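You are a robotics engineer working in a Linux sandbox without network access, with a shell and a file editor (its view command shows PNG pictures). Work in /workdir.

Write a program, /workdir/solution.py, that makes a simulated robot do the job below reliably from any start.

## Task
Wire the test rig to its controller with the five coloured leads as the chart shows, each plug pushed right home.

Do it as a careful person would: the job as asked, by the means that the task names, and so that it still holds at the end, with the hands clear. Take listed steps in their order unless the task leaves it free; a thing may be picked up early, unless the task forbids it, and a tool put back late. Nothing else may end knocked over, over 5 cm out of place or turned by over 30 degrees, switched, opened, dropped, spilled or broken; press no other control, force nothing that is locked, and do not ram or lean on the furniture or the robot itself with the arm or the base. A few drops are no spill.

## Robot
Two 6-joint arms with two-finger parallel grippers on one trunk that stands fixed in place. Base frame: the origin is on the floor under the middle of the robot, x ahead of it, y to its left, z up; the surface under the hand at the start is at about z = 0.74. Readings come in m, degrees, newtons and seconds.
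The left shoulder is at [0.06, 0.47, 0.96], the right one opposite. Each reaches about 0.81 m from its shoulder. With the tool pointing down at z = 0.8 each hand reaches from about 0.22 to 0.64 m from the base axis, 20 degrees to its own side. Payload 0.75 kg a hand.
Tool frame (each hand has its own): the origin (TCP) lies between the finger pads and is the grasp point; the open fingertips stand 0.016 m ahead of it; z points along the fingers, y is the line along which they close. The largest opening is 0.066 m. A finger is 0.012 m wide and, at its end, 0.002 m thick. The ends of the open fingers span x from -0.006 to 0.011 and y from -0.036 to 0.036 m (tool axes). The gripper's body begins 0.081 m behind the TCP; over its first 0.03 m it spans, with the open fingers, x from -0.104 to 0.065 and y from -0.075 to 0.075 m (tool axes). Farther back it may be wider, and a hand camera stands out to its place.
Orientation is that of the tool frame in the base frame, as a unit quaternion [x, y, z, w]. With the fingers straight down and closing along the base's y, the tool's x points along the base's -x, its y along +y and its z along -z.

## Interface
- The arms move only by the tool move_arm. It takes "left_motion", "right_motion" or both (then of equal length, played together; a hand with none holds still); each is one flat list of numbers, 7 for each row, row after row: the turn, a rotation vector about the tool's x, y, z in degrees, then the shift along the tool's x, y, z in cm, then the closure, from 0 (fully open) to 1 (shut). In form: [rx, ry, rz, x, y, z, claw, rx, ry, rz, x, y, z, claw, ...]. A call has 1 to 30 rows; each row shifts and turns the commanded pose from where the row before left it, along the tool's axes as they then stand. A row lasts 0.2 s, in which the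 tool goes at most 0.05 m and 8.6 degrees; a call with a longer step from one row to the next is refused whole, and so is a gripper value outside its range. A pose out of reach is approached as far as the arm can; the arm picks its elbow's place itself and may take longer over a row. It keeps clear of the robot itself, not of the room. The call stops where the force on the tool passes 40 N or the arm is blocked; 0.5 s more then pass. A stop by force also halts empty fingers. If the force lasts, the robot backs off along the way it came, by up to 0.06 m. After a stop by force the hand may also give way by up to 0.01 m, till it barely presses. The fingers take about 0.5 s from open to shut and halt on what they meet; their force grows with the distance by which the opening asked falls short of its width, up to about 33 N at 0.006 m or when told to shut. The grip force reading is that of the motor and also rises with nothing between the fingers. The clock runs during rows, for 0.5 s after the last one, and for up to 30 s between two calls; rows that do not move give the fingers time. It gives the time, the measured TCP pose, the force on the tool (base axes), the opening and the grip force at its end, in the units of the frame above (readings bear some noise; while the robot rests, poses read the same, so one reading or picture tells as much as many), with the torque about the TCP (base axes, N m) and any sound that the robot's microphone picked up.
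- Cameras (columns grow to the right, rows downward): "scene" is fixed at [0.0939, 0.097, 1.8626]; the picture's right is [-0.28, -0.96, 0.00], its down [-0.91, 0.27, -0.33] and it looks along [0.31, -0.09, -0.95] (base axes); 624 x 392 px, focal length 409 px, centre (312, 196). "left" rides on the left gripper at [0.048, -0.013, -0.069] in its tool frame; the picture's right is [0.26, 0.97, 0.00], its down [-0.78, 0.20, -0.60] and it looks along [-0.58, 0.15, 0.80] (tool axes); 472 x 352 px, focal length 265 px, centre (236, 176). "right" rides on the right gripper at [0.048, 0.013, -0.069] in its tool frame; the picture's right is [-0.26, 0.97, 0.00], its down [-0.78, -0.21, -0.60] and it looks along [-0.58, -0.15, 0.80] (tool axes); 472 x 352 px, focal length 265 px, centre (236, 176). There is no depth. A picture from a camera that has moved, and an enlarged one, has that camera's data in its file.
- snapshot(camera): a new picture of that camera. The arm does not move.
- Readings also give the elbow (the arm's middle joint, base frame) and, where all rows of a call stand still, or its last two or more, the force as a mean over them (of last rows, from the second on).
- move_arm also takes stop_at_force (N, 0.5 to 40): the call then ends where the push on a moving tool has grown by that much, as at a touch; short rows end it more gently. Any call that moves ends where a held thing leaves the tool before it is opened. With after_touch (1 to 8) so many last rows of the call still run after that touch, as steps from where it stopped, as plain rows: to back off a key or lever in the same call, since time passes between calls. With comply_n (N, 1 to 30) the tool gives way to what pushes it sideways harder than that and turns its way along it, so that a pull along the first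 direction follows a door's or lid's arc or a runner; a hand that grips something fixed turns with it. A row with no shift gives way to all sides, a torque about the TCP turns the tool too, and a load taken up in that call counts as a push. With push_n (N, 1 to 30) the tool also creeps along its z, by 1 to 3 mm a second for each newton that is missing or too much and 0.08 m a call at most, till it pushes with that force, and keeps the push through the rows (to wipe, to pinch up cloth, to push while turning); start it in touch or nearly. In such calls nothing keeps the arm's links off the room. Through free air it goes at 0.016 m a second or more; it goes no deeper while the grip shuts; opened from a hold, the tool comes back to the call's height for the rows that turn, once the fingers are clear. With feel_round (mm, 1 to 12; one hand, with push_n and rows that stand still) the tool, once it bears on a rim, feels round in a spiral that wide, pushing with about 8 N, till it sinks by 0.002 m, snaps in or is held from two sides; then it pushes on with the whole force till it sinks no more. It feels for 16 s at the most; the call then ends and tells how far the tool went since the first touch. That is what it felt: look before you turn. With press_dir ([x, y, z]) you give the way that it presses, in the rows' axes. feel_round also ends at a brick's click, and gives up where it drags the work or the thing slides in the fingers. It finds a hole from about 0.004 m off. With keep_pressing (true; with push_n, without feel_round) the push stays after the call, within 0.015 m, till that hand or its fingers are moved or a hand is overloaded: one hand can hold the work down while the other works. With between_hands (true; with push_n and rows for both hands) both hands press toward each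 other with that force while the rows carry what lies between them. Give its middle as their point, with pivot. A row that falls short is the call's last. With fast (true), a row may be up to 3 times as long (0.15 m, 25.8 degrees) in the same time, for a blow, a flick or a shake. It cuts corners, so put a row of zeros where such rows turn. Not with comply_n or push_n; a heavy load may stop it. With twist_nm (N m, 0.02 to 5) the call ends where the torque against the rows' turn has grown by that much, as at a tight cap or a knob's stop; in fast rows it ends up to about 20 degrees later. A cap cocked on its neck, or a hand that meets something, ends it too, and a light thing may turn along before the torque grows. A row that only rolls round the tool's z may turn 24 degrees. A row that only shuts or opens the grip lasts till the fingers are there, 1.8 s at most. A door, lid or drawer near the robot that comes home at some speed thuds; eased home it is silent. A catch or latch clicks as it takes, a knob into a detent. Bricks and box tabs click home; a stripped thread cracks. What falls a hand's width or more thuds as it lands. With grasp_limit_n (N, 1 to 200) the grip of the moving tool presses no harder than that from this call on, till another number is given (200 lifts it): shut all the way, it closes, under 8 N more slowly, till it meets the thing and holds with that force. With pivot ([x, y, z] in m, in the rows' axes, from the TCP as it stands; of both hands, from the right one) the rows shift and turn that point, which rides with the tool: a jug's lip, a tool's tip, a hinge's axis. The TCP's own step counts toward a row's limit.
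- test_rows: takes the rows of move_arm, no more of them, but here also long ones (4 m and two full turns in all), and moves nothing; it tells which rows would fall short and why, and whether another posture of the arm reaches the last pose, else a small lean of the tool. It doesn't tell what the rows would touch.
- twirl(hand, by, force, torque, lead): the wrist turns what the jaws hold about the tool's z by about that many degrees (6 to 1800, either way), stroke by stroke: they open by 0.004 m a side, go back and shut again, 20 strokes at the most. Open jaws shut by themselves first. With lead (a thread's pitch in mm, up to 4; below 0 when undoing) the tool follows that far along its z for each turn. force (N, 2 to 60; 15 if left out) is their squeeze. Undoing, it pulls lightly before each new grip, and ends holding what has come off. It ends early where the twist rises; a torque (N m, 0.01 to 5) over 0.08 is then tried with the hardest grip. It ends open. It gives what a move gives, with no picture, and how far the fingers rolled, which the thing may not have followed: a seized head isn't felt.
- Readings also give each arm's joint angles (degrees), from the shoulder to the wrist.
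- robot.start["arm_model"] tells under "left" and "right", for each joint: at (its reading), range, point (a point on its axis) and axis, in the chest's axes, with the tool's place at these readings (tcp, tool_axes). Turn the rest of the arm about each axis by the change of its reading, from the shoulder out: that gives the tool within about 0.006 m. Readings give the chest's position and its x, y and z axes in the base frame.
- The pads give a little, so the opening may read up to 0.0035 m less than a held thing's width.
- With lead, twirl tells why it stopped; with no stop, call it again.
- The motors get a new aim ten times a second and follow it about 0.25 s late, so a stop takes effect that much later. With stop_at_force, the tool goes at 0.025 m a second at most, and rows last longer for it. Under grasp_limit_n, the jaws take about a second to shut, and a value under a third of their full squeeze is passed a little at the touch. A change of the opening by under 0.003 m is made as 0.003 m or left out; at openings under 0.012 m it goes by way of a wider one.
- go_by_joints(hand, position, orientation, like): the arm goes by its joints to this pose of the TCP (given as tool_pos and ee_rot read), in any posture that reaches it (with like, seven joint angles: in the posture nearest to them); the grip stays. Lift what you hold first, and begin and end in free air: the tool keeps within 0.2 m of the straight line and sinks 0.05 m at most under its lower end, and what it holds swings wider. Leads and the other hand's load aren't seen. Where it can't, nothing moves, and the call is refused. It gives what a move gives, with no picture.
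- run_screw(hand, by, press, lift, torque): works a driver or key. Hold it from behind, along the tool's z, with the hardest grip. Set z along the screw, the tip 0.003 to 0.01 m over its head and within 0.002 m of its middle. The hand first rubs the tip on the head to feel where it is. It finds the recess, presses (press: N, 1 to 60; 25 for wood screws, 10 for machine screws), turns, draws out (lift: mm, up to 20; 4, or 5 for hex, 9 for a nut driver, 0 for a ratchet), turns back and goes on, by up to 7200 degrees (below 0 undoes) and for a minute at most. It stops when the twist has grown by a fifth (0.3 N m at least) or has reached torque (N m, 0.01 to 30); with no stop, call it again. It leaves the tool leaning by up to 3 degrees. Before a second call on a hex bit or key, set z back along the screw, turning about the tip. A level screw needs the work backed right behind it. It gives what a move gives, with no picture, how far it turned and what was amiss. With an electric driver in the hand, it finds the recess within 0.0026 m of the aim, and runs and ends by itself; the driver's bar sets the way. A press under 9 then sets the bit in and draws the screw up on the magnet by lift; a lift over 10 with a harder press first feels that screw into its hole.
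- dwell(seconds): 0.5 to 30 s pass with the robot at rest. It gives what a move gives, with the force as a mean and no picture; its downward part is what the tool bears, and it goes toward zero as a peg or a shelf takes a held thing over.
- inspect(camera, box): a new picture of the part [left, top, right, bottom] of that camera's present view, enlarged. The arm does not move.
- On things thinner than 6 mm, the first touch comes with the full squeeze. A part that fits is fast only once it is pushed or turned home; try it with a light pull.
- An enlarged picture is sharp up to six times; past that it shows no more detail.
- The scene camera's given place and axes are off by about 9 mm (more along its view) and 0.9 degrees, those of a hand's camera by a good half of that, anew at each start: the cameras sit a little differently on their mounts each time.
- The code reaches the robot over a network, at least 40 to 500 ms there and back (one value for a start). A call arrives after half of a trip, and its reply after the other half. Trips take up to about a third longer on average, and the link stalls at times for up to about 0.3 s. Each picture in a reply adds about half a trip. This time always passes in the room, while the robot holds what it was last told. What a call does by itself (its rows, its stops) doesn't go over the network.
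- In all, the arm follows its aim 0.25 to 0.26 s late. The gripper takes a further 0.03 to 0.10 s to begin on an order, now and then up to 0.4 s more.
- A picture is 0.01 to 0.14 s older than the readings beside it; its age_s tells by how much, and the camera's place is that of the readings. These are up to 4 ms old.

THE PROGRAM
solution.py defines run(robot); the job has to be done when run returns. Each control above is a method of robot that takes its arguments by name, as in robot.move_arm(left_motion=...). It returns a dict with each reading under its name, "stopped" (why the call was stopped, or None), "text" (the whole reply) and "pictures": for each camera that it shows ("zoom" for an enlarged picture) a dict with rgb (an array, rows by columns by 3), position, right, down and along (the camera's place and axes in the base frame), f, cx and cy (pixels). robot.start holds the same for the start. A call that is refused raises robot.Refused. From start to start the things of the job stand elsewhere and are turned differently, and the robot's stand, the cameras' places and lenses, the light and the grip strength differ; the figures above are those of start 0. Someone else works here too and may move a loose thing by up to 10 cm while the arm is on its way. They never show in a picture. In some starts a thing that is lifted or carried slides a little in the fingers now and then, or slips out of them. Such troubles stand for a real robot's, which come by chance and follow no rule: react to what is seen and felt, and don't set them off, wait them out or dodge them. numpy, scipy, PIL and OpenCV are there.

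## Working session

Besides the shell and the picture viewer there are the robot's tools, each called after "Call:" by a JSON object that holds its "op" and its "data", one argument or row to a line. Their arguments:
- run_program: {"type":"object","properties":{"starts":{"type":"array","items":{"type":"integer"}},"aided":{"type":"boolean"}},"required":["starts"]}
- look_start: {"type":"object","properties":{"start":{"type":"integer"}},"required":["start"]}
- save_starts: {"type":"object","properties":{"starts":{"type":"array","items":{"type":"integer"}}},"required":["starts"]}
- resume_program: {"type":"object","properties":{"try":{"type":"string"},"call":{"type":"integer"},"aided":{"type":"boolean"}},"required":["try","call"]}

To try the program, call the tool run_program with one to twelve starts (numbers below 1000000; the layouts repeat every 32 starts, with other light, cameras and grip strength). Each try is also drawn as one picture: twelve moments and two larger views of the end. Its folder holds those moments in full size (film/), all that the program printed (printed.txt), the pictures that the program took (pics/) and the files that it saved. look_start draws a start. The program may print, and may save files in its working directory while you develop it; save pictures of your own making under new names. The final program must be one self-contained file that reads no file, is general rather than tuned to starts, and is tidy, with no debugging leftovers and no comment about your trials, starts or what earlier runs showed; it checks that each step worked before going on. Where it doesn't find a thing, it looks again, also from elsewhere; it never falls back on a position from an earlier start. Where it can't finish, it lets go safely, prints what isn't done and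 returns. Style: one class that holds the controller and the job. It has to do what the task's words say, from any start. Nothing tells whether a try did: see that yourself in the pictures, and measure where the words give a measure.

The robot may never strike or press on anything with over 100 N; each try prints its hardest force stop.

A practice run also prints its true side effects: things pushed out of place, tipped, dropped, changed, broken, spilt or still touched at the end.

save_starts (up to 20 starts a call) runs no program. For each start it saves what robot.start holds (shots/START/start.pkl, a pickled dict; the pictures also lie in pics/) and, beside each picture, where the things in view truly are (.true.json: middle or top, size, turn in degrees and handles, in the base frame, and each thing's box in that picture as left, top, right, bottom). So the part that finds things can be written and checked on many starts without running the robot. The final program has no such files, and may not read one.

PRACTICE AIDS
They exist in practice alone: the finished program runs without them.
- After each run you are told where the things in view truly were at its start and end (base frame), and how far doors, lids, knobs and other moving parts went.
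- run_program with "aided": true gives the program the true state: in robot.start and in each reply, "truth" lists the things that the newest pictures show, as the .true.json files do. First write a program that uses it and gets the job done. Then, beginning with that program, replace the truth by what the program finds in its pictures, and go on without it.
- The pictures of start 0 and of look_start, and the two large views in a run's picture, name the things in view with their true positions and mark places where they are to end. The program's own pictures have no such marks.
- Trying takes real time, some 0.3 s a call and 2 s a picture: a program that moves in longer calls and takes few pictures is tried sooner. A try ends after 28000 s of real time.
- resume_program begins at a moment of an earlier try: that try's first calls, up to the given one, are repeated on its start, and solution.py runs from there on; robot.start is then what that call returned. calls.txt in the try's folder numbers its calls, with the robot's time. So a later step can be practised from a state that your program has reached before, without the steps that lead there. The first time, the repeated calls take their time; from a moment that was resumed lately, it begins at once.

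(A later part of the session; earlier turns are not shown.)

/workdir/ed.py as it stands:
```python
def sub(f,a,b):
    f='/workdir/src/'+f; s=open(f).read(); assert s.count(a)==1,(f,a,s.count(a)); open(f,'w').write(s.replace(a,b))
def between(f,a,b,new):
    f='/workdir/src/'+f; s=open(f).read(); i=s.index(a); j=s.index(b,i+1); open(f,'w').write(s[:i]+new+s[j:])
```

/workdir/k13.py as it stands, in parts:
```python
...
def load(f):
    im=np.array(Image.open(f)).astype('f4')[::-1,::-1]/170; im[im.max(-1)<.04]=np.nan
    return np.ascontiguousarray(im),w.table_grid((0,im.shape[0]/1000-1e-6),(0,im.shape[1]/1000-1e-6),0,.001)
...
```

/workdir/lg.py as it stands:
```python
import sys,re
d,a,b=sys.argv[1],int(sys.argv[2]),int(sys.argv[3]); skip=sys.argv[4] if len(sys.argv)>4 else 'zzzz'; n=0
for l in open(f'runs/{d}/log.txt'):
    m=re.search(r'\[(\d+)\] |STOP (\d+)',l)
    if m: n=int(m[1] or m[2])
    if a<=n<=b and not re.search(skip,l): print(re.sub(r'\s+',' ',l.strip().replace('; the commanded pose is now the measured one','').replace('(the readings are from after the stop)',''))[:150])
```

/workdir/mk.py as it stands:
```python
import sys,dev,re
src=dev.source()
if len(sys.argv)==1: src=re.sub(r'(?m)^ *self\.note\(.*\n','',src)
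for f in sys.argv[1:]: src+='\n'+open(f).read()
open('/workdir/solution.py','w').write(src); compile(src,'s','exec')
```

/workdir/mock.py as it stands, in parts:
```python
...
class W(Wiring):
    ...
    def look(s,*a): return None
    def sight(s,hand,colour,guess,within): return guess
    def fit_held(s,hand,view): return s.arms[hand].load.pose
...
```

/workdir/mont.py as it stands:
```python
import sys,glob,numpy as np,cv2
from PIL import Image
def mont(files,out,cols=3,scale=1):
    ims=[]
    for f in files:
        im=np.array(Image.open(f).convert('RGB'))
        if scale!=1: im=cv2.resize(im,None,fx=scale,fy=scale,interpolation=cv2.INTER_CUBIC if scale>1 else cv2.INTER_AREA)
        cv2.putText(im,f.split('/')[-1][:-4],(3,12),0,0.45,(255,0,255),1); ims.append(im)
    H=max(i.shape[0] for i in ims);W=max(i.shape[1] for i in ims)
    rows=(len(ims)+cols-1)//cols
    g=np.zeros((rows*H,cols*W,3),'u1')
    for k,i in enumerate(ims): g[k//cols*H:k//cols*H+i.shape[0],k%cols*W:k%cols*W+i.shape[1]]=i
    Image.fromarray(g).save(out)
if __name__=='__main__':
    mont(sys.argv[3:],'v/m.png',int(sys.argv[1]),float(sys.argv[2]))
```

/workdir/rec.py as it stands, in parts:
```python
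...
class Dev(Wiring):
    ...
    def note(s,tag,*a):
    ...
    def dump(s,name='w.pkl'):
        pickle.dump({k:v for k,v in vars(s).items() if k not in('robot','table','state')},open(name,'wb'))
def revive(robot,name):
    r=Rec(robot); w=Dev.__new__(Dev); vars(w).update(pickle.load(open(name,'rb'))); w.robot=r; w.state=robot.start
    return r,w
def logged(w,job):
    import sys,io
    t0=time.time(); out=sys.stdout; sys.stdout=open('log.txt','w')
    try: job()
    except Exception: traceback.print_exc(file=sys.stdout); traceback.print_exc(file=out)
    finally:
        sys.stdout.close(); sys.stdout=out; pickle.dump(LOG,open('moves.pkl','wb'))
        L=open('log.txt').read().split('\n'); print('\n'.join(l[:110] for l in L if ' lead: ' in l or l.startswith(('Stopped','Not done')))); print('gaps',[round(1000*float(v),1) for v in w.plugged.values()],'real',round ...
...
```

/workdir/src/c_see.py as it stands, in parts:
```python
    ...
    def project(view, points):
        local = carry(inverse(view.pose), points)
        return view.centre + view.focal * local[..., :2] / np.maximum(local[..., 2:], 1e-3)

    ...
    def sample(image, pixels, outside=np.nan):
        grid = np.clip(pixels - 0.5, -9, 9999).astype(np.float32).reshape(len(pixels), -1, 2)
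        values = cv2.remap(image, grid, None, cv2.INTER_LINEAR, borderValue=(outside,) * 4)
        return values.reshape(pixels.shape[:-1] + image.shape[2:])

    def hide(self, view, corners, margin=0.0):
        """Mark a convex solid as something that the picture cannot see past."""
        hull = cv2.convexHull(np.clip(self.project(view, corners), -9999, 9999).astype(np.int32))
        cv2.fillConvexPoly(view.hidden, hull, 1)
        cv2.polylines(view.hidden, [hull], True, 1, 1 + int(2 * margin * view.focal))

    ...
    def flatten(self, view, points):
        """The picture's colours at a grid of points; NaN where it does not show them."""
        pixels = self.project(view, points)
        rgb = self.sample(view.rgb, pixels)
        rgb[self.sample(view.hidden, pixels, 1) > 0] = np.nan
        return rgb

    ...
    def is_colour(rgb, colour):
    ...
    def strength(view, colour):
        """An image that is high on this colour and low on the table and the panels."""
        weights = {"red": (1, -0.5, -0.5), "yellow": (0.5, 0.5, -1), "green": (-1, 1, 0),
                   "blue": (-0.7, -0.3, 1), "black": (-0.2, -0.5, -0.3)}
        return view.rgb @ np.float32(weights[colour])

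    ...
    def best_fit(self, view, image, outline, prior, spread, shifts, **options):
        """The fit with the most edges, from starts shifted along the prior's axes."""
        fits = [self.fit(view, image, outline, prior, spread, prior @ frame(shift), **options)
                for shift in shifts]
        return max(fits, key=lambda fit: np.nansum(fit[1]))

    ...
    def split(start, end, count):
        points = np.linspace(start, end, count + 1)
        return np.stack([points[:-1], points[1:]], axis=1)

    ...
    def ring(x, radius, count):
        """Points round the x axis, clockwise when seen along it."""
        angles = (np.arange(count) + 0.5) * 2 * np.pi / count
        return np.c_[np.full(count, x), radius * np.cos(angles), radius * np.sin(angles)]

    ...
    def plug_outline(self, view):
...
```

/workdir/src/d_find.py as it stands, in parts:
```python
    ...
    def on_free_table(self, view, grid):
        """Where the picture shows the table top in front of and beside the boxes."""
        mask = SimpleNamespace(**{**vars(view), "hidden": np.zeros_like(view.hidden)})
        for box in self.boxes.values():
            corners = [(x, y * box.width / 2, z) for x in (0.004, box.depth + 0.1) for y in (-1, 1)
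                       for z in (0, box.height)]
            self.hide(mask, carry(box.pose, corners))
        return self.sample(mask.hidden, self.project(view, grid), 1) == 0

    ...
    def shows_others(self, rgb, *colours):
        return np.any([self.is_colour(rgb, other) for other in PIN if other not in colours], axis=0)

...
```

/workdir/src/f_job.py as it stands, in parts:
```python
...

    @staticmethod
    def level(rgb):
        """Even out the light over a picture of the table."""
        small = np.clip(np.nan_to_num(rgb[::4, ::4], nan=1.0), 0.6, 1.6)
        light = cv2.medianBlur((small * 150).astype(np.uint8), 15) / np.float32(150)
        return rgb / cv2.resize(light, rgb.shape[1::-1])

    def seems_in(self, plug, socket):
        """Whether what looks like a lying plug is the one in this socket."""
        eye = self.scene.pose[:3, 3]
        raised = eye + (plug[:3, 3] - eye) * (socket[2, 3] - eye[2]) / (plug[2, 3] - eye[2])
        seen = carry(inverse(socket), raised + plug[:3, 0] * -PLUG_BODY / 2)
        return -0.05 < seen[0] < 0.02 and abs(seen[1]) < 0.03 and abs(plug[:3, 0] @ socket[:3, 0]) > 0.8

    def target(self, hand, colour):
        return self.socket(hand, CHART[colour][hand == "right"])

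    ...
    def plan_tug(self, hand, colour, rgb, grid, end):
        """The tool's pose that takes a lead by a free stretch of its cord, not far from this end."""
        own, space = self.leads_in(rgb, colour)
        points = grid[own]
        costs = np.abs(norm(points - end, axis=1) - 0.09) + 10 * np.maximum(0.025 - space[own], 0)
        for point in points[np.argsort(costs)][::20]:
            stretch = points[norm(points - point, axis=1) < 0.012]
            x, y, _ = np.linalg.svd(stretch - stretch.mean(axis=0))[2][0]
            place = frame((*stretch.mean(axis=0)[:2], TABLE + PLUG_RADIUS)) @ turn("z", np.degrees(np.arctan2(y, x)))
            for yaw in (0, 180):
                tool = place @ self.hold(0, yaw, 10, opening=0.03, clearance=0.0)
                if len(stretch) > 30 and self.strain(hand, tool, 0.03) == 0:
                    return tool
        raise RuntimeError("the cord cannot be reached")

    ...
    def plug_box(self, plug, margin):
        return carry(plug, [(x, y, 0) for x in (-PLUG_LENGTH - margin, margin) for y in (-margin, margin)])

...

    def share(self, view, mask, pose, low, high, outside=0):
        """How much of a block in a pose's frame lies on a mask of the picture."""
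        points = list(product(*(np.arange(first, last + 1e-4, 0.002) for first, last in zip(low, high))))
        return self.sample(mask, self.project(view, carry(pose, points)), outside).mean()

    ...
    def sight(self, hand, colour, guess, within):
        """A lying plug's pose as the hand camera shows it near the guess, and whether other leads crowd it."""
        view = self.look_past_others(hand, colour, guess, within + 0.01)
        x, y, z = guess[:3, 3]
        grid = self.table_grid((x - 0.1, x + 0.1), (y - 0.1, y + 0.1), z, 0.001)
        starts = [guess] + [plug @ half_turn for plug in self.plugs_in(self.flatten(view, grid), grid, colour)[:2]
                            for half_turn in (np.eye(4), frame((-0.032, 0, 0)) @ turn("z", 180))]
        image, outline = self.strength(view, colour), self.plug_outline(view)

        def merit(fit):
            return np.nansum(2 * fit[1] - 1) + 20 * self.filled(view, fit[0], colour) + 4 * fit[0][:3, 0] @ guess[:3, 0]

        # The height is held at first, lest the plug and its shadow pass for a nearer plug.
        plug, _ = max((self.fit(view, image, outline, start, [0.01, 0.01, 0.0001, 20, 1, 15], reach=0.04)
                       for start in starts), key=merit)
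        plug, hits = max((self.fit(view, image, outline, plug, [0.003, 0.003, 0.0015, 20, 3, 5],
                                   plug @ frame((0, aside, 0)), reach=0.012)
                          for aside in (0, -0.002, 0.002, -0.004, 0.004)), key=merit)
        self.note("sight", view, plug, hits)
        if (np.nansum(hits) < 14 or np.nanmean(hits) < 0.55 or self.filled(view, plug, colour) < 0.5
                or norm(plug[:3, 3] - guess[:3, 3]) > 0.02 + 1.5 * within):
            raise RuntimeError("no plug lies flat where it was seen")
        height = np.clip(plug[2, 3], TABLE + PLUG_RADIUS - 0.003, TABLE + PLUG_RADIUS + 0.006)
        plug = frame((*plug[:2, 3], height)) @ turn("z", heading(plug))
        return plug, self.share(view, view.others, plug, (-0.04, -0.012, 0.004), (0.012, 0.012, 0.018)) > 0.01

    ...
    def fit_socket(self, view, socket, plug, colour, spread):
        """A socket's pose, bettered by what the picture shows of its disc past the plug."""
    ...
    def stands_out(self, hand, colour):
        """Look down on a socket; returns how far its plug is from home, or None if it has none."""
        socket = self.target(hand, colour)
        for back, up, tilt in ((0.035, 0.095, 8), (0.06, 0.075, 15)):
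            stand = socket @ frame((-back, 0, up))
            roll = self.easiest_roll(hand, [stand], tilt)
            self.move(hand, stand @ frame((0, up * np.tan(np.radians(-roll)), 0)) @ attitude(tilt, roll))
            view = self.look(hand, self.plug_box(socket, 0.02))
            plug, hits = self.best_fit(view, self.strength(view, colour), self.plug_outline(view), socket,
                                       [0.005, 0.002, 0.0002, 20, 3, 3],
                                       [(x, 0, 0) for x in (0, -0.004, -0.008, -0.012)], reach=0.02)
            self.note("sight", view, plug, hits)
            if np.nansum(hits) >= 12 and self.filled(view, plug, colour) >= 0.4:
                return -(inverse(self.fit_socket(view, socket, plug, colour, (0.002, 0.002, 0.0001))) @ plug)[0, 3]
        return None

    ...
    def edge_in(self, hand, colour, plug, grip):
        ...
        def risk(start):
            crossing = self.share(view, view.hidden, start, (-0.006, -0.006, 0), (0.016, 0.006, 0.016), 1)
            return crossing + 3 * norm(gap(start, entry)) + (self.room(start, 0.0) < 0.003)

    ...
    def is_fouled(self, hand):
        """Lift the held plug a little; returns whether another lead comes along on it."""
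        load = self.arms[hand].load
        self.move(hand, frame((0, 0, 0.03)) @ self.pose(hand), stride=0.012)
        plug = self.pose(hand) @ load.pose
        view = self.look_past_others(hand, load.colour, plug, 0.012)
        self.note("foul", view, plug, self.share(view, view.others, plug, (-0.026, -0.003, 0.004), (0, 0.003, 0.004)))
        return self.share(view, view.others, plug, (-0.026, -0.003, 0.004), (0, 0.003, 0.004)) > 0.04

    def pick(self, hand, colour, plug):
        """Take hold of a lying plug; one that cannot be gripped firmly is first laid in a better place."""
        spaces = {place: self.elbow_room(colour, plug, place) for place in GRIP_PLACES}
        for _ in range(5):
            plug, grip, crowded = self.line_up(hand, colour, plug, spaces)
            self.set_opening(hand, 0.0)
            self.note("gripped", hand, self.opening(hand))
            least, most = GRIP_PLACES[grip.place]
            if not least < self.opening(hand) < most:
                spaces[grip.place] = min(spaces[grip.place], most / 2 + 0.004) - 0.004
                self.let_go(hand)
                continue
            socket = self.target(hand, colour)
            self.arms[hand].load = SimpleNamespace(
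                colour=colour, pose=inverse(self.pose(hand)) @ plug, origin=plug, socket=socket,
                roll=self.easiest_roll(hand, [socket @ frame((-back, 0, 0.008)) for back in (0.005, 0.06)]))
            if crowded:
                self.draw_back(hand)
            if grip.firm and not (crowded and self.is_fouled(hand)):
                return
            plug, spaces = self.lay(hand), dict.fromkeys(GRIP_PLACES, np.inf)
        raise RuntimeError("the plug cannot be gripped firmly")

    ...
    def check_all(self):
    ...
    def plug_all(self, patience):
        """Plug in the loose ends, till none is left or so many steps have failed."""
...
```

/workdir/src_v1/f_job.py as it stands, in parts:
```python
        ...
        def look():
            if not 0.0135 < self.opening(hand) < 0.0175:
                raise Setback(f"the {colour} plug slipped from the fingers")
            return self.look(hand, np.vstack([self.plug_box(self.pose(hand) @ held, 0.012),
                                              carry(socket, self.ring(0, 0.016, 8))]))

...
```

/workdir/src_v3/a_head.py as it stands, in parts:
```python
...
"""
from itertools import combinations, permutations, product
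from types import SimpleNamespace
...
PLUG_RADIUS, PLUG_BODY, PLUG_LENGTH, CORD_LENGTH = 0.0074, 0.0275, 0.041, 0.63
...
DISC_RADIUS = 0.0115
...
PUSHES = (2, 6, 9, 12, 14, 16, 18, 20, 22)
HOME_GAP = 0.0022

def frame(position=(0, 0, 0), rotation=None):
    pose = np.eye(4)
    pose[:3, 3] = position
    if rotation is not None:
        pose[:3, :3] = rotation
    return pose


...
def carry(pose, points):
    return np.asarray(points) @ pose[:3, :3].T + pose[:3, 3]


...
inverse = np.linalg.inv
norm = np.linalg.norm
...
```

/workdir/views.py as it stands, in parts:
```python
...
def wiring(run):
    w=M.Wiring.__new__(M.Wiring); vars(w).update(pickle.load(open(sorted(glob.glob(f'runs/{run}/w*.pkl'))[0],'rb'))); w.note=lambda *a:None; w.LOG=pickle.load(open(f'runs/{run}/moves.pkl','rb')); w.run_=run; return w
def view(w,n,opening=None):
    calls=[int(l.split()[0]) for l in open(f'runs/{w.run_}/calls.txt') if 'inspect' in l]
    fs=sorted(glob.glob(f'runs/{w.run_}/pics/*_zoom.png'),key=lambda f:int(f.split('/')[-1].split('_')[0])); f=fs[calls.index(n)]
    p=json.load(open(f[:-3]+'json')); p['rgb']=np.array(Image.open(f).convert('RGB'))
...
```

```bash
cd /workdir && ls runs/022_start41/w*.pkl | head -9 | xargs -n1 basename | xargs; ls runs/022_start12/w*.pkl | head -12 | xargs -n1 basename | xargs; sed -i 's/def sight(s,hand,colour,guess,within): return guess/def sight(s,hand,colour,guess,within): return guess,False/' mock.py; python3 mock.py 0 2 2>&1 | cut -c1-120
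cat > x.py <<'E'
def run(robot):
    import glob,re
    t=robot.start['time_s']
    for d,n in CASES:
        for l in open(f'/workdir/runs/{d}/calls.txt'):
            if int(l.split()[0])==n and abs(float(l.split()[1])-t)<1.5: case=d,n
    r,w=revive(robot,f'/workdir/runs/{case[0]}/w{case[1]:03d}.pkl'); r.n=case[1]; w.shunned=[]; w.troubles=[]
    def job():
        w.plug_all(6)
        if len(w.troubles)<6: w.check_all()
    logged(w,job)
CASES=[('022_start41',442),('022_start41',530),('022_start12',170),('022_start12',524)]
E
python3 mk.py rec.py x.py
```

```text
w025.pkl w1008.pkl w1011.pkl w1047.pkl w1050.pkl w1086.pkl w1089.pkl w1125.pkl w1128.pkl
w025.pkl w082.pkl w1024.pkl w1027.pkl w170.pkl w250.pkl w282.pkl w354.pkl w379.pkl w415.pkl w463.pkl w524.pkl
0 0.545 -0.17 t 313 calls 201 cpu 3 blu yel gre red bla [] 
2 0.495 -0.27 t 340 calls 221 cpu 6 yel blu red gre bla [('l', 'black', (0, 10, 24), 46.0), ('spot', [0.28, 0.26], 89), 
```

Call:
{"op": "resume_program", "data": {
  "try": "022_start41",
  "call": 442
}}

```text
start 41: the program ran to its end; ended at 803 s after 138 calls; force stops 9, the hardest at 40 N; side effects: none; picture: runs/023_start41/film.png
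truly, at the start (base frame, m): red lead middle [0.496, 0.155, 0.743]; red plug middle [0.526, -0.179, 0.748], turned 7.0 degrees; black lead middle [0.316, -0.023, 0.743]; black plug middle [0.354, 0.301, 0.748], turned -6.0 degrees; black plug middle [0.277, -0.348, 0.748], turned -6.0 degrees; yellow lead middle [0.51, 0.057, 0.744]; yellow plug middle [0.486, 0.374, 0.748], turned 1.0 degrees; yellow plug middle [0.512, -0.262, 0.748], turned 6.0 degrees; green lead middle [0.416, 0.165, 0.743]; green plug middle [0.405, 0.525, 0.748], turned 3.0 degrees; green plug middle [0.443, -0.194, 0.748], turned 4.0 degrees; blue lead middle [0.452, -0.018, 0.743]; blue plug middle [0.433, 0.318, 0.748], turned 7.0 degrees; blue plug middle [0.473, -0.353, 0.748], turned 6.0 degrees
truly, at the end (base frame, m): red lead middle [0.431, 0.145, 0.765]; red plug middle [0.531, 0.41, 0.79], turned -77.0 degrees; red plug middle [0.531, -0.035, 0.79], turned -90.0 degrees; black lead middle [0.404, 0.124, 0.759]; black plug middle [0.531, 0.345, 0.79], turned -86.0 degrees; black plug middle [0.531, -0.095, 0.79], turned 95.0 degrees; yellow lead middle [0.443, -0.003, 0.755]; yellow plug middle [0.529, 0.254, 0.79], turned -79.0 degrees; yellow plug middle [0.529, -0.235, 0.789], turned 118.0 degrees; green lead middle [0.387, -0.042, 0.759]; green plug middle [0.529, 0.18, 0.79], turned 91.0 degrees; green plug middle [0.529, -0.295, 0.791], turned -76.0 degrees; blue lead middle [0.393, -0.007, 0.756]; blue plug middle [0.529, 0.105, 0.79], turned 159.0 degrees; blue plug middle [0.529, -0.175, 0.79], turned 88.0 degrees
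right hand, green lead: no plug lies flat where it was seen
right hand, green lead: no plug lies flat where it was seen
right hand, green lead: the socket is empty
gaps [1.4, 0.6, 1.0, 0.6, 0.6, 0.9, -0.3, 1.1, 1.0, 0.7] real 275
```

Call:
{"op": "resume_program", "data": {
  "try": "022_start12",
  "call": 524
}}

```text
start 12: the program ran to its end; ended at 1053 s after 188 calls; force stops 6, the hardest at 40 N; side effects: none; picture: runs/024_start12/film.png
truly, at the start (base frame, m): red lead middle [0.437, -0.08, 0.743]; red plug middle [0.445, 0.269, 0.748], turned -1.0 degrees; red plug middle [0.428, -0.428, 0.748], turned -2.0 degrees; black lead middle [0.217, 0.0, 0.743]; black plug middle [0.22, 0.327, 0.748], turned 1.0 degrees; black plug middle [0.215, -0.326, 0.748], turned 1.0 degrees; yellow lead middle [0.422, -0.022, 0.744]; yellow plug middle [0.391, 0.3, 0.748], turned -163.0 degrees; yellow plug middle [0.465, -0.337, 0.748], turned 17.0 degrees; green lead middle [0.309, -0.071, 0.743]; green plug middle [0.279, 0.288, 0.748], turned 6.0 degrees; green plug middle [0.34, -0.43, 0.748], turned 6.0 degrees; blue lead middle [0.405, 0.074, 0.743]; blue plug middle [0.418, 0.41, 0.748], turned -1.0 degrees; blue plug middle [0.391, -0.262, 0.748], turned -1.0 degrees
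truly, at the end (base frame, m): red lead middle [0.391, 0.148, 0.757]; red plug middle [0.481, 0.41, 0.79], turned -84.0 degrees; red plug middle [0.481, -0.035, 0.79], turned 88.0 degrees; black lead middle [0.358, 0.117, 0.761]; black plug middle [0.481, 0.345, 0.79], turned 90.0 degrees; black plug middle [0.481, -0.095, 0.79], turned 90.0 degrees; yellow lead middle [0.392, -0.002, 0.757]; yellow plug middle [0.479, 0.254, 0.79], turned 90.0 degrees; yellow plug middle [0.479, -0.236, 0.79], turned 97.0 degrees; green lead middle [0.34, -0.062, 0.757]; green plug middle [0.479, 0.18, 0.79], turned -97.0 degrees; green plug middle [0.479, -0.295, 0.79], turned 93.0 degrees; blue lead middle [0.396, -0.024, 0.764]; blue plug middle [0.479, 0.105, 0.79], turned 95.0 degrees; blue plug middle [0.479, -0.175, 0.791], turned 75.0 degrees
right hand, blue lead: no plug lies flat where it was seen
right hand, blue lead: no plug lies flat where it was seen
right hand, blue lead: no plug lies flat where it was seen
right hand, blue lead: the socket is empty
gaps [0.8, 0.1, 0.8, 0.6, 0.5, 0.8, -0.2, 0.6, 1.3, 0.5] real 379
```

```bash
cd /workdir; python3 lg.py 023_start41 0 548 "press|held|socket \[|inhand" | cut -c1-130; echo; python3 lg.py 024_start12 570 680 "press|held|socket \[|inhand|settle" | cut -c1-130; python3 -c "
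import mont,glob
f=[x for x in sorted(glob.glob('runs/023_start41/o*')) if 'socket' not in x][:16]
mont.mont(f,'v/m.png',4,.7)"
```

```text
[445] loose False {'green': [(444, -221, -68)]}
== [445] t=601.1 green ('right', 443.5, -220.6, -68, 'space', 7.300000190734863)
[448] sight [ 437.5 -224.3 749.1] ypr [-73.2 -0.1 -12.5] hits 37 6
right hand, green lead: no plug lies flat where it was seen
[453] loose False {'green': [(444, -221, -68)]}
== [453] t=616.8 green ('right', 443.5, -220.6, -68, 'space', 7.800000190734863)
[456] sight [ 437.8 -224.1 748.9] ypr [-73.3 -0.1 -11.2] hits 38 6
right hand, green lead: no plug lies flat where it was seen
[461] loose False {}
[492] loose True {}
[495] sight [ 538.2 -292.7 789.7] ypr [0.2 0. 0. ] hits 0 55
[497] sight [ 538.2 -292.7 789.7] ypr [0.2 0. 0. ] hits 0 52
[497] seat right green None
right hand, green lead: the socket is empty
[499] tug right [ 431.8 -217.7 747.4] [ 440.4 -223.9 757.7] 150
[502] settle [ 1.5 -2.5 -5.5] [-0.2 -0. 0. ] -> [-1.4 -3.1 -3.9] [-0.5 0.4 -0.4] 2 calls F [-0.8, 4.6, 17.3]
[503] gripped right 0.0152
[511] loose False {'green': [(444, -267, -45)]}
== [511] t=706.2 green ('right', 444.4, -267.3, -45, 'space', 24.299999237060547)
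[514] sight [ 441.3 -273.2 747.2] ypr [-42.3 2.5 3.8] hits 42 0
[514] plan right (0.016, 0, 25.0, 0, 0.024, 0.0005) True 0.0 0.0472
[516] sight [ 441.7 -272.9 747.8] ypr [-41.9 -0.4 -3. ] hits 68 4
[517] settle [ 5.9 -2.2 -15.1] [-0.2 -0.1 0.4] -> [ 1.1 -0.8 -0.1] [ 0.4 0.1 -0.1] 1 calls F [-8.3, -6.1, 5.2]
[520] settle [ 1.4 -3. -5.8] [-0.2 -0.1 0.2] -> [-0.4 -0.1 -0.2] [ 0.2 0.3 -0.5] 2 calls F [10.3, 9.2, -5.4]
[521] gripped right 0.0144
[522] insert right green
[523] settle [10. -0.8 -0. ] [-0.1 -0.3 0.4] -> [-0.6 0.3 0.1] [-0.1 0.1 -0.2] 1 calls F [-10.0, -5.0, 3.2]
[527] settle [0.2 0.7 0.8] [-0.1 -0.2 0.1] -> [0.2 0.7 0.8] [-0.1 -0.2 0.1] 0 calls F [-10.5, -4.4, 4.0]
STOP 534 stopped in row 1 (right hand): the force on the tool passed its limit at 40 N 
[538] sight [ 537.4 -290.9 789.7] ypr [-0.2 0.8 1. ] hits 55 1
[538] seat right green 0.5
[540] finalcheck
[543] sight [555.4 408.4 790.3] ypr [1.6 0.6 3.1] hits 56 1
[543] seat left red 1.4
[545] sight [554.6 343.6 790.4] ypr [ 0.9 -0.1 4.3] hits 42 15
[545] seat left black 0.6
[547] sight [555.7 253.8 790.2] ypr [ 3.6 0.5 -0.5] hits 57 0
[547] seat left yellow 1.0

[574] loose True {'blue': [(436, -202, 22)]}
== [574] t=852.1 blue ('right', 436.4, -202.0, 22, 'space', 11.199999809265137)
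[577] sight [ 434.9 -273.6 745.8] ypr [-78.1 0.4 0.5] hits 20 32
right hand, blue lead: no plug lies flat where it was seen
[582] loose False {}
[613] loose True {}
[616] sight [ 478.1 -179.7 789.5] ypr [-0.4 -0.3 -2.2] hits 2 52
[618] sight [ 474.8 -179.5 789.4] ypr [ -0.2 -0.4 -12.5] hits 2 50
[618] seat right blue None
right hand, blue lead: the socket is empty
[620] tug right [ 387.5 -232.8 747.4] [ 400.4 -250.4 757.7] 98
STOP 624 stopped in row 1 (right hand): the force on the tool passed its limit at 40 N 
[624] gripped right 0.0139
[632] loose False {'blue': [(394, -241, 38)]}
== [632] t=940.4 blue ('right', 394.4, -240.6, 38, 'space', 10.199999809265137)
[635] sight [ 398.3 -239.4 750.7] ypr [34.1 -1.3 14.5] hits 37 9
[635] plan right (0.016, 0, 10, 0, 0.024, 0.004) False 46.5 0.018
[637] sight [ 395.6 -243.1 757.1] ypr [33.3 1.3 13.9] hits 46 27
[639] edge [ 380.9 -252.8 780. ] [ 380.9 -252.8 780. ] 0.0
[647] sight [ 392.9 -252.3 749.2] ypr [18.6 12.8 15.1] hits 77 0
[652] gripped right 0.0149
[653] spot right [ 347. -213.5 747.4] -60
[660] sight [ 355. -225.4 747.1] ypr [-28.6 1.9 -8.9] hits 40 0
[662] sight [ 356.4 -227.2 746.6] ypr [-28.5 1.5 -8.6] hits 41 0
[662] plan right (0.016, 0, 25.0, 0, 0.024, 0.0005) True 0.0 0.075
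[664] sight [ 356.3 -225.5 748. ] ypr [-27.9 -0.7 -2.8] hits 63 0
[668] gripped right 0.0149
[669] insert right blue
```

```bash
cd /workdir && python3 -c "
import mont,glob
g=lambda r,*ns:[sorted(glob.glob(f'runs/{r}/o{n}_*'))[0] for n in ns]
pic=lambda r,h:sorted(glob.glob(f'runs/{r}/pics/*_right.png'),key=lambda f:int(f.split('/')[-1].split('_')[0]))[-1]
mont.mont(g('023_start41',448)+[pic('023_start41',0)]+g('023_start41',514)+[pic('024_start12',0)]+g('024_start12',635,637,639,647),'v/m.png',4,.7)"
```

```text
(no output)
```

View /workdir/v/m.png

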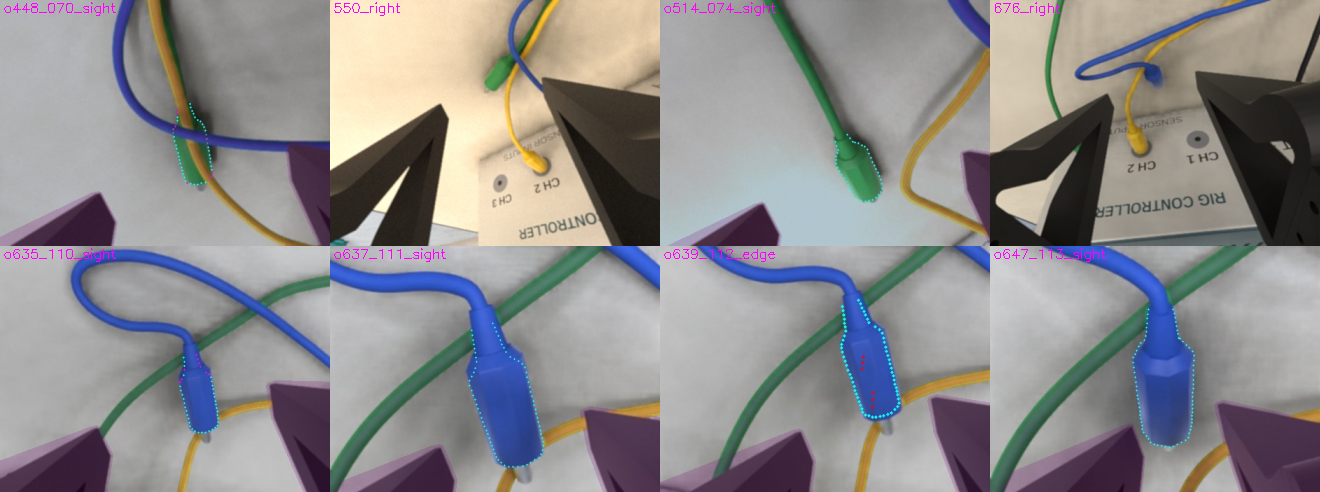

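```bash
cd /workdir && python3 - <<'E'
from ed import *
F='f_job.py'
between(F,'    def share(self','    def sight(','''    @staticmethod
    def block(pose, low, high):
        """Points that fill a block in a pose's frame."""
        return carry(pose, list(product(*(np.arange(first, last + 1e-4, 0.002) for first, last in zip(low, high)))))

    def share(self, view, mask, points, outside=0):
        """How many of the points lie on a mask of the picture."""
        return self.sample(mask, self.project(view, points), outside).mean()

    def filled(self, view, plug, colour):
        """How much of a plug's body has its colour in the picture, of the part that nothing covers."""
        rgb = self.flatten(view, self.block(plug, (0.002 - PLUG_BODY, -0.006, 0), (-0.001, 0.006, 0)))
        bare = ~np.isnan(rgb[:, 0]) & ~self.shows_others(rgb, colour)
        return self.is_colour(rgb, colour).mean() / max(bare.mean(), 0.2)

''')
sub(F,"self.share(view, view.others, plug, (-0.04, -0.012, 0.004), (0.012, 0.012, 0.018))","self.share(view, view.others, self.block(plug, (-0.04, -0.012, 0.004), (0.012, 0.012, 0.018)))")
sub(F,"self.share(view, view.hidden, start, (-0.006, -0.006, 0), (0.016, 0.006, 0.016), 1)","self.share(view, view.hidden, self.block(start, (-0.006, -0.006, 0), (0.016, 0.006, 0.016)), 1)")
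between(F,'        self.note("foul"','\n    def pick(','''        self.note("foul", view, plug, self.share(view, view.others, self.block(plug, (-0.026, -0.003, 0.004), (0, 0.003, 0.004))))
        return self.share(view, view.others, self.block(plug, (-0.026, -0.003, 0.004), (0, 0.003, 0.004))) > 0.04
''')
sub(F,'''        points = grid[own]
''','''        own &= norm(grid - end, axis=-1) > 0.055
        points = grid[own]
''')
sub(F,"opening=0.03, clearance=0.0)","opening=0.03, clearance=0.001)")
E
python3 mk.py rec.py x.py
```

```text
(no output)
```

Call:
{"op": "resume_program", "data": {
  "try": "022_start41",
  "call": 442
}}

```text
start 41: the program ran to its end; ended at 707 s after 80 calls; force stops 1, the hardest at 40 N; side effects: none; picture: runs/025_start41/film.png
truly, at the start (base frame, m): red lead middle [0.496, 0.155, 0.743]; red plug middle [0.526, -0.179, 0.748], turned 7.0 degrees; black lead middle [0.316, -0.023, 0.743]; black plug middle [0.354, 0.301, 0.748], turned -6.0 degrees; black plug middle [0.277, -0.348, 0.748], turned -6.0 degrees; yellow lead middle [0.51, 0.057, 0.744]; yellow plug middle [0.486, 0.374, 0.748], turned 1.0 degrees; yellow plug middle [0.512, -0.262, 0.748], turned 6.0 degrees; green lead middle [0.416, 0.165, 0.743]; green plug middle [0.405, 0.525, 0.748], turned 3.0 degrees; green plug middle [0.443, -0.194, 0.748], turned 4.0 degrees; blue lead middle [0.452, -0.018, 0.743]; blue plug middle [0.433, 0.318, 0.748], turned 7.0 degrees; blue plug middle [0.473, -0.353, 0.748], turned 6.0 degrees
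truly, at the end (base frame, m): red lead middle [0.423, 0.145, 0.766]; red plug middle [0.531, 0.41, 0.79], turned -77.0 degrees; red plug middle [0.531, -0.035, 0.79], turned -90.0 degrees; black lead middle [0.402, 0.125, 0.761]; black plug middle [0.531, 0.345, 0.79], turned -86.0 degrees; black plug middle [0.531, -0.095, 0.79], turned 97.0 degrees; yellow lead middle [0.43, 0.018, 0.756]; yellow plug middle [0.529, 0.255, 0.79], turned -89.0 degrees; yellow plug middle [0.529, -0.235, 0.79], turned 119.0 degrees; green lead middle [0.388, -0.05, 0.759]; green plug middle [0.529, 0.18, 0.79], turned 91.0 degrees; green plug middle [0.529, -0.295, 0.79], turned 84.0 degrees; blue lead middle [0.409, 0.016, 0.754]; blue plug middle [0.529, 0.105, 0.79], turned 154.0 degrees; blue plug middle [0.529, -0.175, 0.79], turned 88.0 degrees

gaps [1.5, -2.6, 0.8, 0.7, 0.7, 0.8, -0.1, 0.8, 0.7, 0.3] real 142
```

```bash
cd /workdir; python3 lg.py 025_start41 0 500 "press|socket \[|inhand" | cut -c1-130;  python3 -c "
import mont,glob
f=[x for x in sorted(glob.glob('runs/025_start41/o*')) if 'socket' not in x][:12]
mont.mont(f,'v/m.png',4,.7)"
```

```text
[445] loose False {'green': [(444, -221, -68)]}
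== [445] t=601.1 green ('right', 443.5, -220.6, -68, 'space', 7.300000190734863)
[448] sight [ 438. -225. 747.8] ypr [-73. 0.2 0.7] hits 38 4
[448] plan right (0.008, 0, 10, 0, 0.024, 0.004) False 57.6 0.0222
[450] sight [ 438.3 -224.1 748.8] ypr [-72.7 0.6 4.6] hits 61 5
[452] edge [ 429.4 -220.9 775.3] [ 435.4 -214.9 775.3] 0.025
[456] settle [ 1.3 -0.8 -6.8] [-0.1 0. 0.3] -> [-0.8 0.5 0.9] [-0. 0.3 0.1] 2 calls F [-6.7, -5.3, 2.7]
[458] settle [5.2 6.5 0.9] [-0. 0.3 0.1] -> [-0. -0.4 -0.8] [-0. -0.1 -0.1] 2 calls F [-9.0, -5.7, 3.8]
[460] sight [ 438.4 -224.7 748.9] ypr [-72.9 0.1 6.3] hits 83 3
[463] settle [-0.4 -2.2 -6.9] [0. 0.2 0. ] -> [-0.7 0.2 0.6] [ 0.1 -0.1 0.2] 2 calls F [2.6, 2.6, 3.8]
[464] gripped right 0.0144
[465] spot right [ 385.8 -186.2 747.4] -73
[467] settle [ 1.9 -0.9 -8.7] [-0.1 0.5 -0.1] -> [-0.2 0.1 -1.3] [-0.1 -0.2 0.2] 1 calls F [-10.4, -9.1, 7.9]
[471] sight [ 391.1 -187.1 746.2] ypr [-62.5 1. -7.3] hits 43 0
[471] plan right (0.016, 0, 25.0, 0, 0.024, 0.0005) True 0.0 0.0649
[473] sight [ 392.1 -185.7 747.9] ypr [-62.2 0.1 -3. ] hits 66 0
[476] settle [ 5.6 -8.6 -12. ] [ 0.5 -0.4 0.7] -> [ 0. 0.3 -0.9] [-0.1 0.1 0.1] 3 calls F [-6.8, -12.2, 4.1]
[478] settle [ 1.3 -4.9 -4.6] [-0.5 -0.1 -0.1] -> [ 0. -0.9 -0.4] [-0. -0.1 -0.2] 1 calls F [2.0, 3.3, 5.1]
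[479] gripped right 0.0144
[480] insert right green
[481] settle [12. -0.6 0.5] [-0.2 -0. 0. ] -> [-0.3 -0.5 0.8] [ 0.1 -0. -0.2] 1 calls F [-9.2, -5.2, 3.1]
[482] held [ 500.4 -292.4 789. ] ypr [ 0.2 0.2 -2.4] hits 42 3
[485] settle [-0.6 1.1 0.4] [ 0.1 -0.1 0.1] -> [-0.6 1.1 0.4] [ 0.1 -0.1 0.1] 0 calls F [-11.4, -5.0, 2.7]
STOP 491 stopped in row 1 (right hand): the force on the tool passed its limit at 40 N 
[495] sight [ 537.8 -290.9 789.5] ypr [-0. -0.6 -5.8] hits 57 0
[495] seat right green 0.3
[497] finalcheck
[500] sight [554.9 408.5 790.3] ypr [1.4 0.9 2.6] hits 55 2
[500] seat left red 1.5
```

View /workdir/v/m.png

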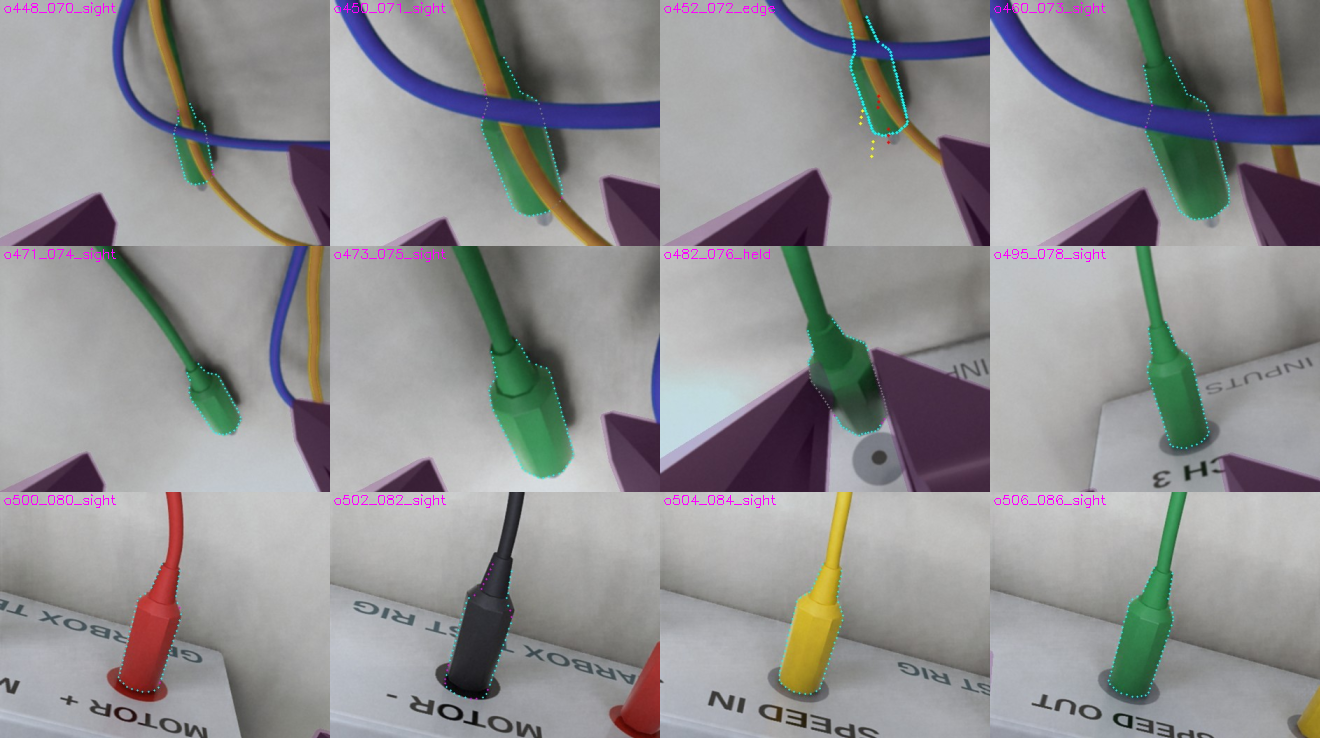

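```bash
cd /workdir && cat > k19.py <<'E'
from views import *
import sys
try: D=pickle.load(open('seat_views.pkl','rb'))
except Exception:
    D=[]
    for run in sorted(r[5:] for r in glob.glob('runs/02[12]_*')):
        w=wiring(run)
        for l in open(f'runs/{run}/log.txt'):
            m=re.match(r' \[(\d+)\] seat (\w+) (\w+) ([-\d.]+)',l)
            if m and (m[3] in('red','black') or float(m[4])>1.5 or int(m[1])%4==0):
                n=int(m[1]); h,v=view(w,n,.026); v.rgb=v.rgb.astype(np.float16); D.append((run,n,h,m[3],float(m[4]),w.target(h,m[3]),v))
    pickle.dump(D,open('seat_views.pkl','wb'))
w=wiring('022_start5'); R={}; rng=np.random.default_rng(0)
for run,n,h,colour,old,socket,v in D:
    v.rgb=v.rgb.astype(np.float32); hid=v.hidden.copy(); out=[]
    socket=frame(rng.normal(0,.0007,3)*(1,1,0))@socket
    for mode in (0,1):
        v.hidden=hid.copy()
        if mode: w.hide(v,carry(socket,w.ring(0,DISC_RADIUS+.003,16)))
        plug,hits=w.best_fit(v,w.strength(v,colour),w.plug_outline(v),socket,[0.005,0.002,0.0002,20,3,3],[(x,0,0) for x in (0,-0.004,-0.008,-0.012)],reach=0.02)
        v.hidden=hid.copy()
        out.append(-1000*(inverse(w.fit_socket(v,socket,plug,colour,(0.002,0.002,0.0001)))@plug)[0,3])
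    if old>1.9 or max(np.abs(np.array(out)-.5))>1.4: print(run,n,h,colour,old,np.round(out,1),round(w.filled(v,plug,colour),2))
    else: R.setdefault((h,colour if colour in('red','black') else 'sig'),[]).append(out+[w.filled(v,plug,colour)])
for k,a in R.items(): a=np.array(a); print(k,len(a),np.percentile(a[:,0],[0,10,50,90,100]).round(1),np.percentile(a[:,1],[0,10,50,90,100]).round(1),a[:,2].min().round(2))
E
timeout 570 python3 k19.py
```

```text
021_start9 92 left red 2.9 [2.9 2.6] 0.0
022_start12 138 left red 4.1 [4.1 3.8] 0.0
022_start12 445 left black 5.3 [5.6 5.6] 0.0
022_start17 231 left red 5.5 [5.5 5.3] 0.0
022_start41 209 right yellow 3.3 [3.3 3.2] 0.0
022_start41 498 left yellow 2.7 [2.7 2.6] 0.0
022_start7 377 right black 2.6 [2.6 2.4] 0.0
022_start7 417 right green 3.9 [4. 3.] 0.0
022_start8 344 right red 3.5 [3.5 3.5] 0.0
('left', 'black') 43 [-0.6 -0.2  0.3  0.6  1.9] [-0.4 -0.1  0.3  0.6  0.8] 0.0
('right', 'black') 39 [-0.4 -0.2  0.   0.5  1.3] [-0.3 -0.2  0.1  0.5  1.2] 0.0
('left', 'red') 43 [0.3 0.5 0.8 1.1 1.5] [0.1 0.3 0.5 1.1 1.4] 0.0
('right', 'red') 43 [0.5 0.6 0.8 1.  1.1] [0.2 0.2 0.5 0.7 1. ] 0.0
('left', 'sig') 33 [0.1 0.5 0.6 0.8 1.1] [0.  0.1 0.3 0.7 0.9] 0.0
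('right', 'sig') 28 [0.1 0.4 0.6 1.1 1.3] [-0.3  0.2  0.4  0.8  0.9] 0.0
```

```bash
cd /workdir && python3 - <<'E'
from ed import *
F='f_job.py'
sub(F,'''            view = self.look(hand, self.plug_box(socket, 0.02))
''','''            view = self.look(hand, self.plug_box(socket, 0.02))
            whole = deepcopy(view)
            # The socket's disc may have the plug's own colour.
            self.hide(view, carry(socket, self.ring(0, DISC_RADIUS + 0.003, 16)))
''')
sub(F,"self.fit_socket(view, socket, plug, colour, (0.002, 0.002, 0.0001))","self.fit_socket(whole, socket, plug, colour, (0.002, 0.002, 0.0001))")
sub('a_head.py','from itertools','from copy import deepcopy\nfrom itertools')
sub('a_head.py','HOME_GAP = 0.0022','HOME_GAP = 0.0018')
sub('d_find.py','''        mask = SimpleNamespace(**{**vars(view), "hidden": np.zeros_like(view.hidden)})
''','''        mask = deepcopy(view)
        mask.hidden[:] = 0
''')
E
rm -f seat_views.pkl; python3 mk.py rec.py && rm -rf src_v4 && cp -r src src_v4
```

```text
(no output)
```

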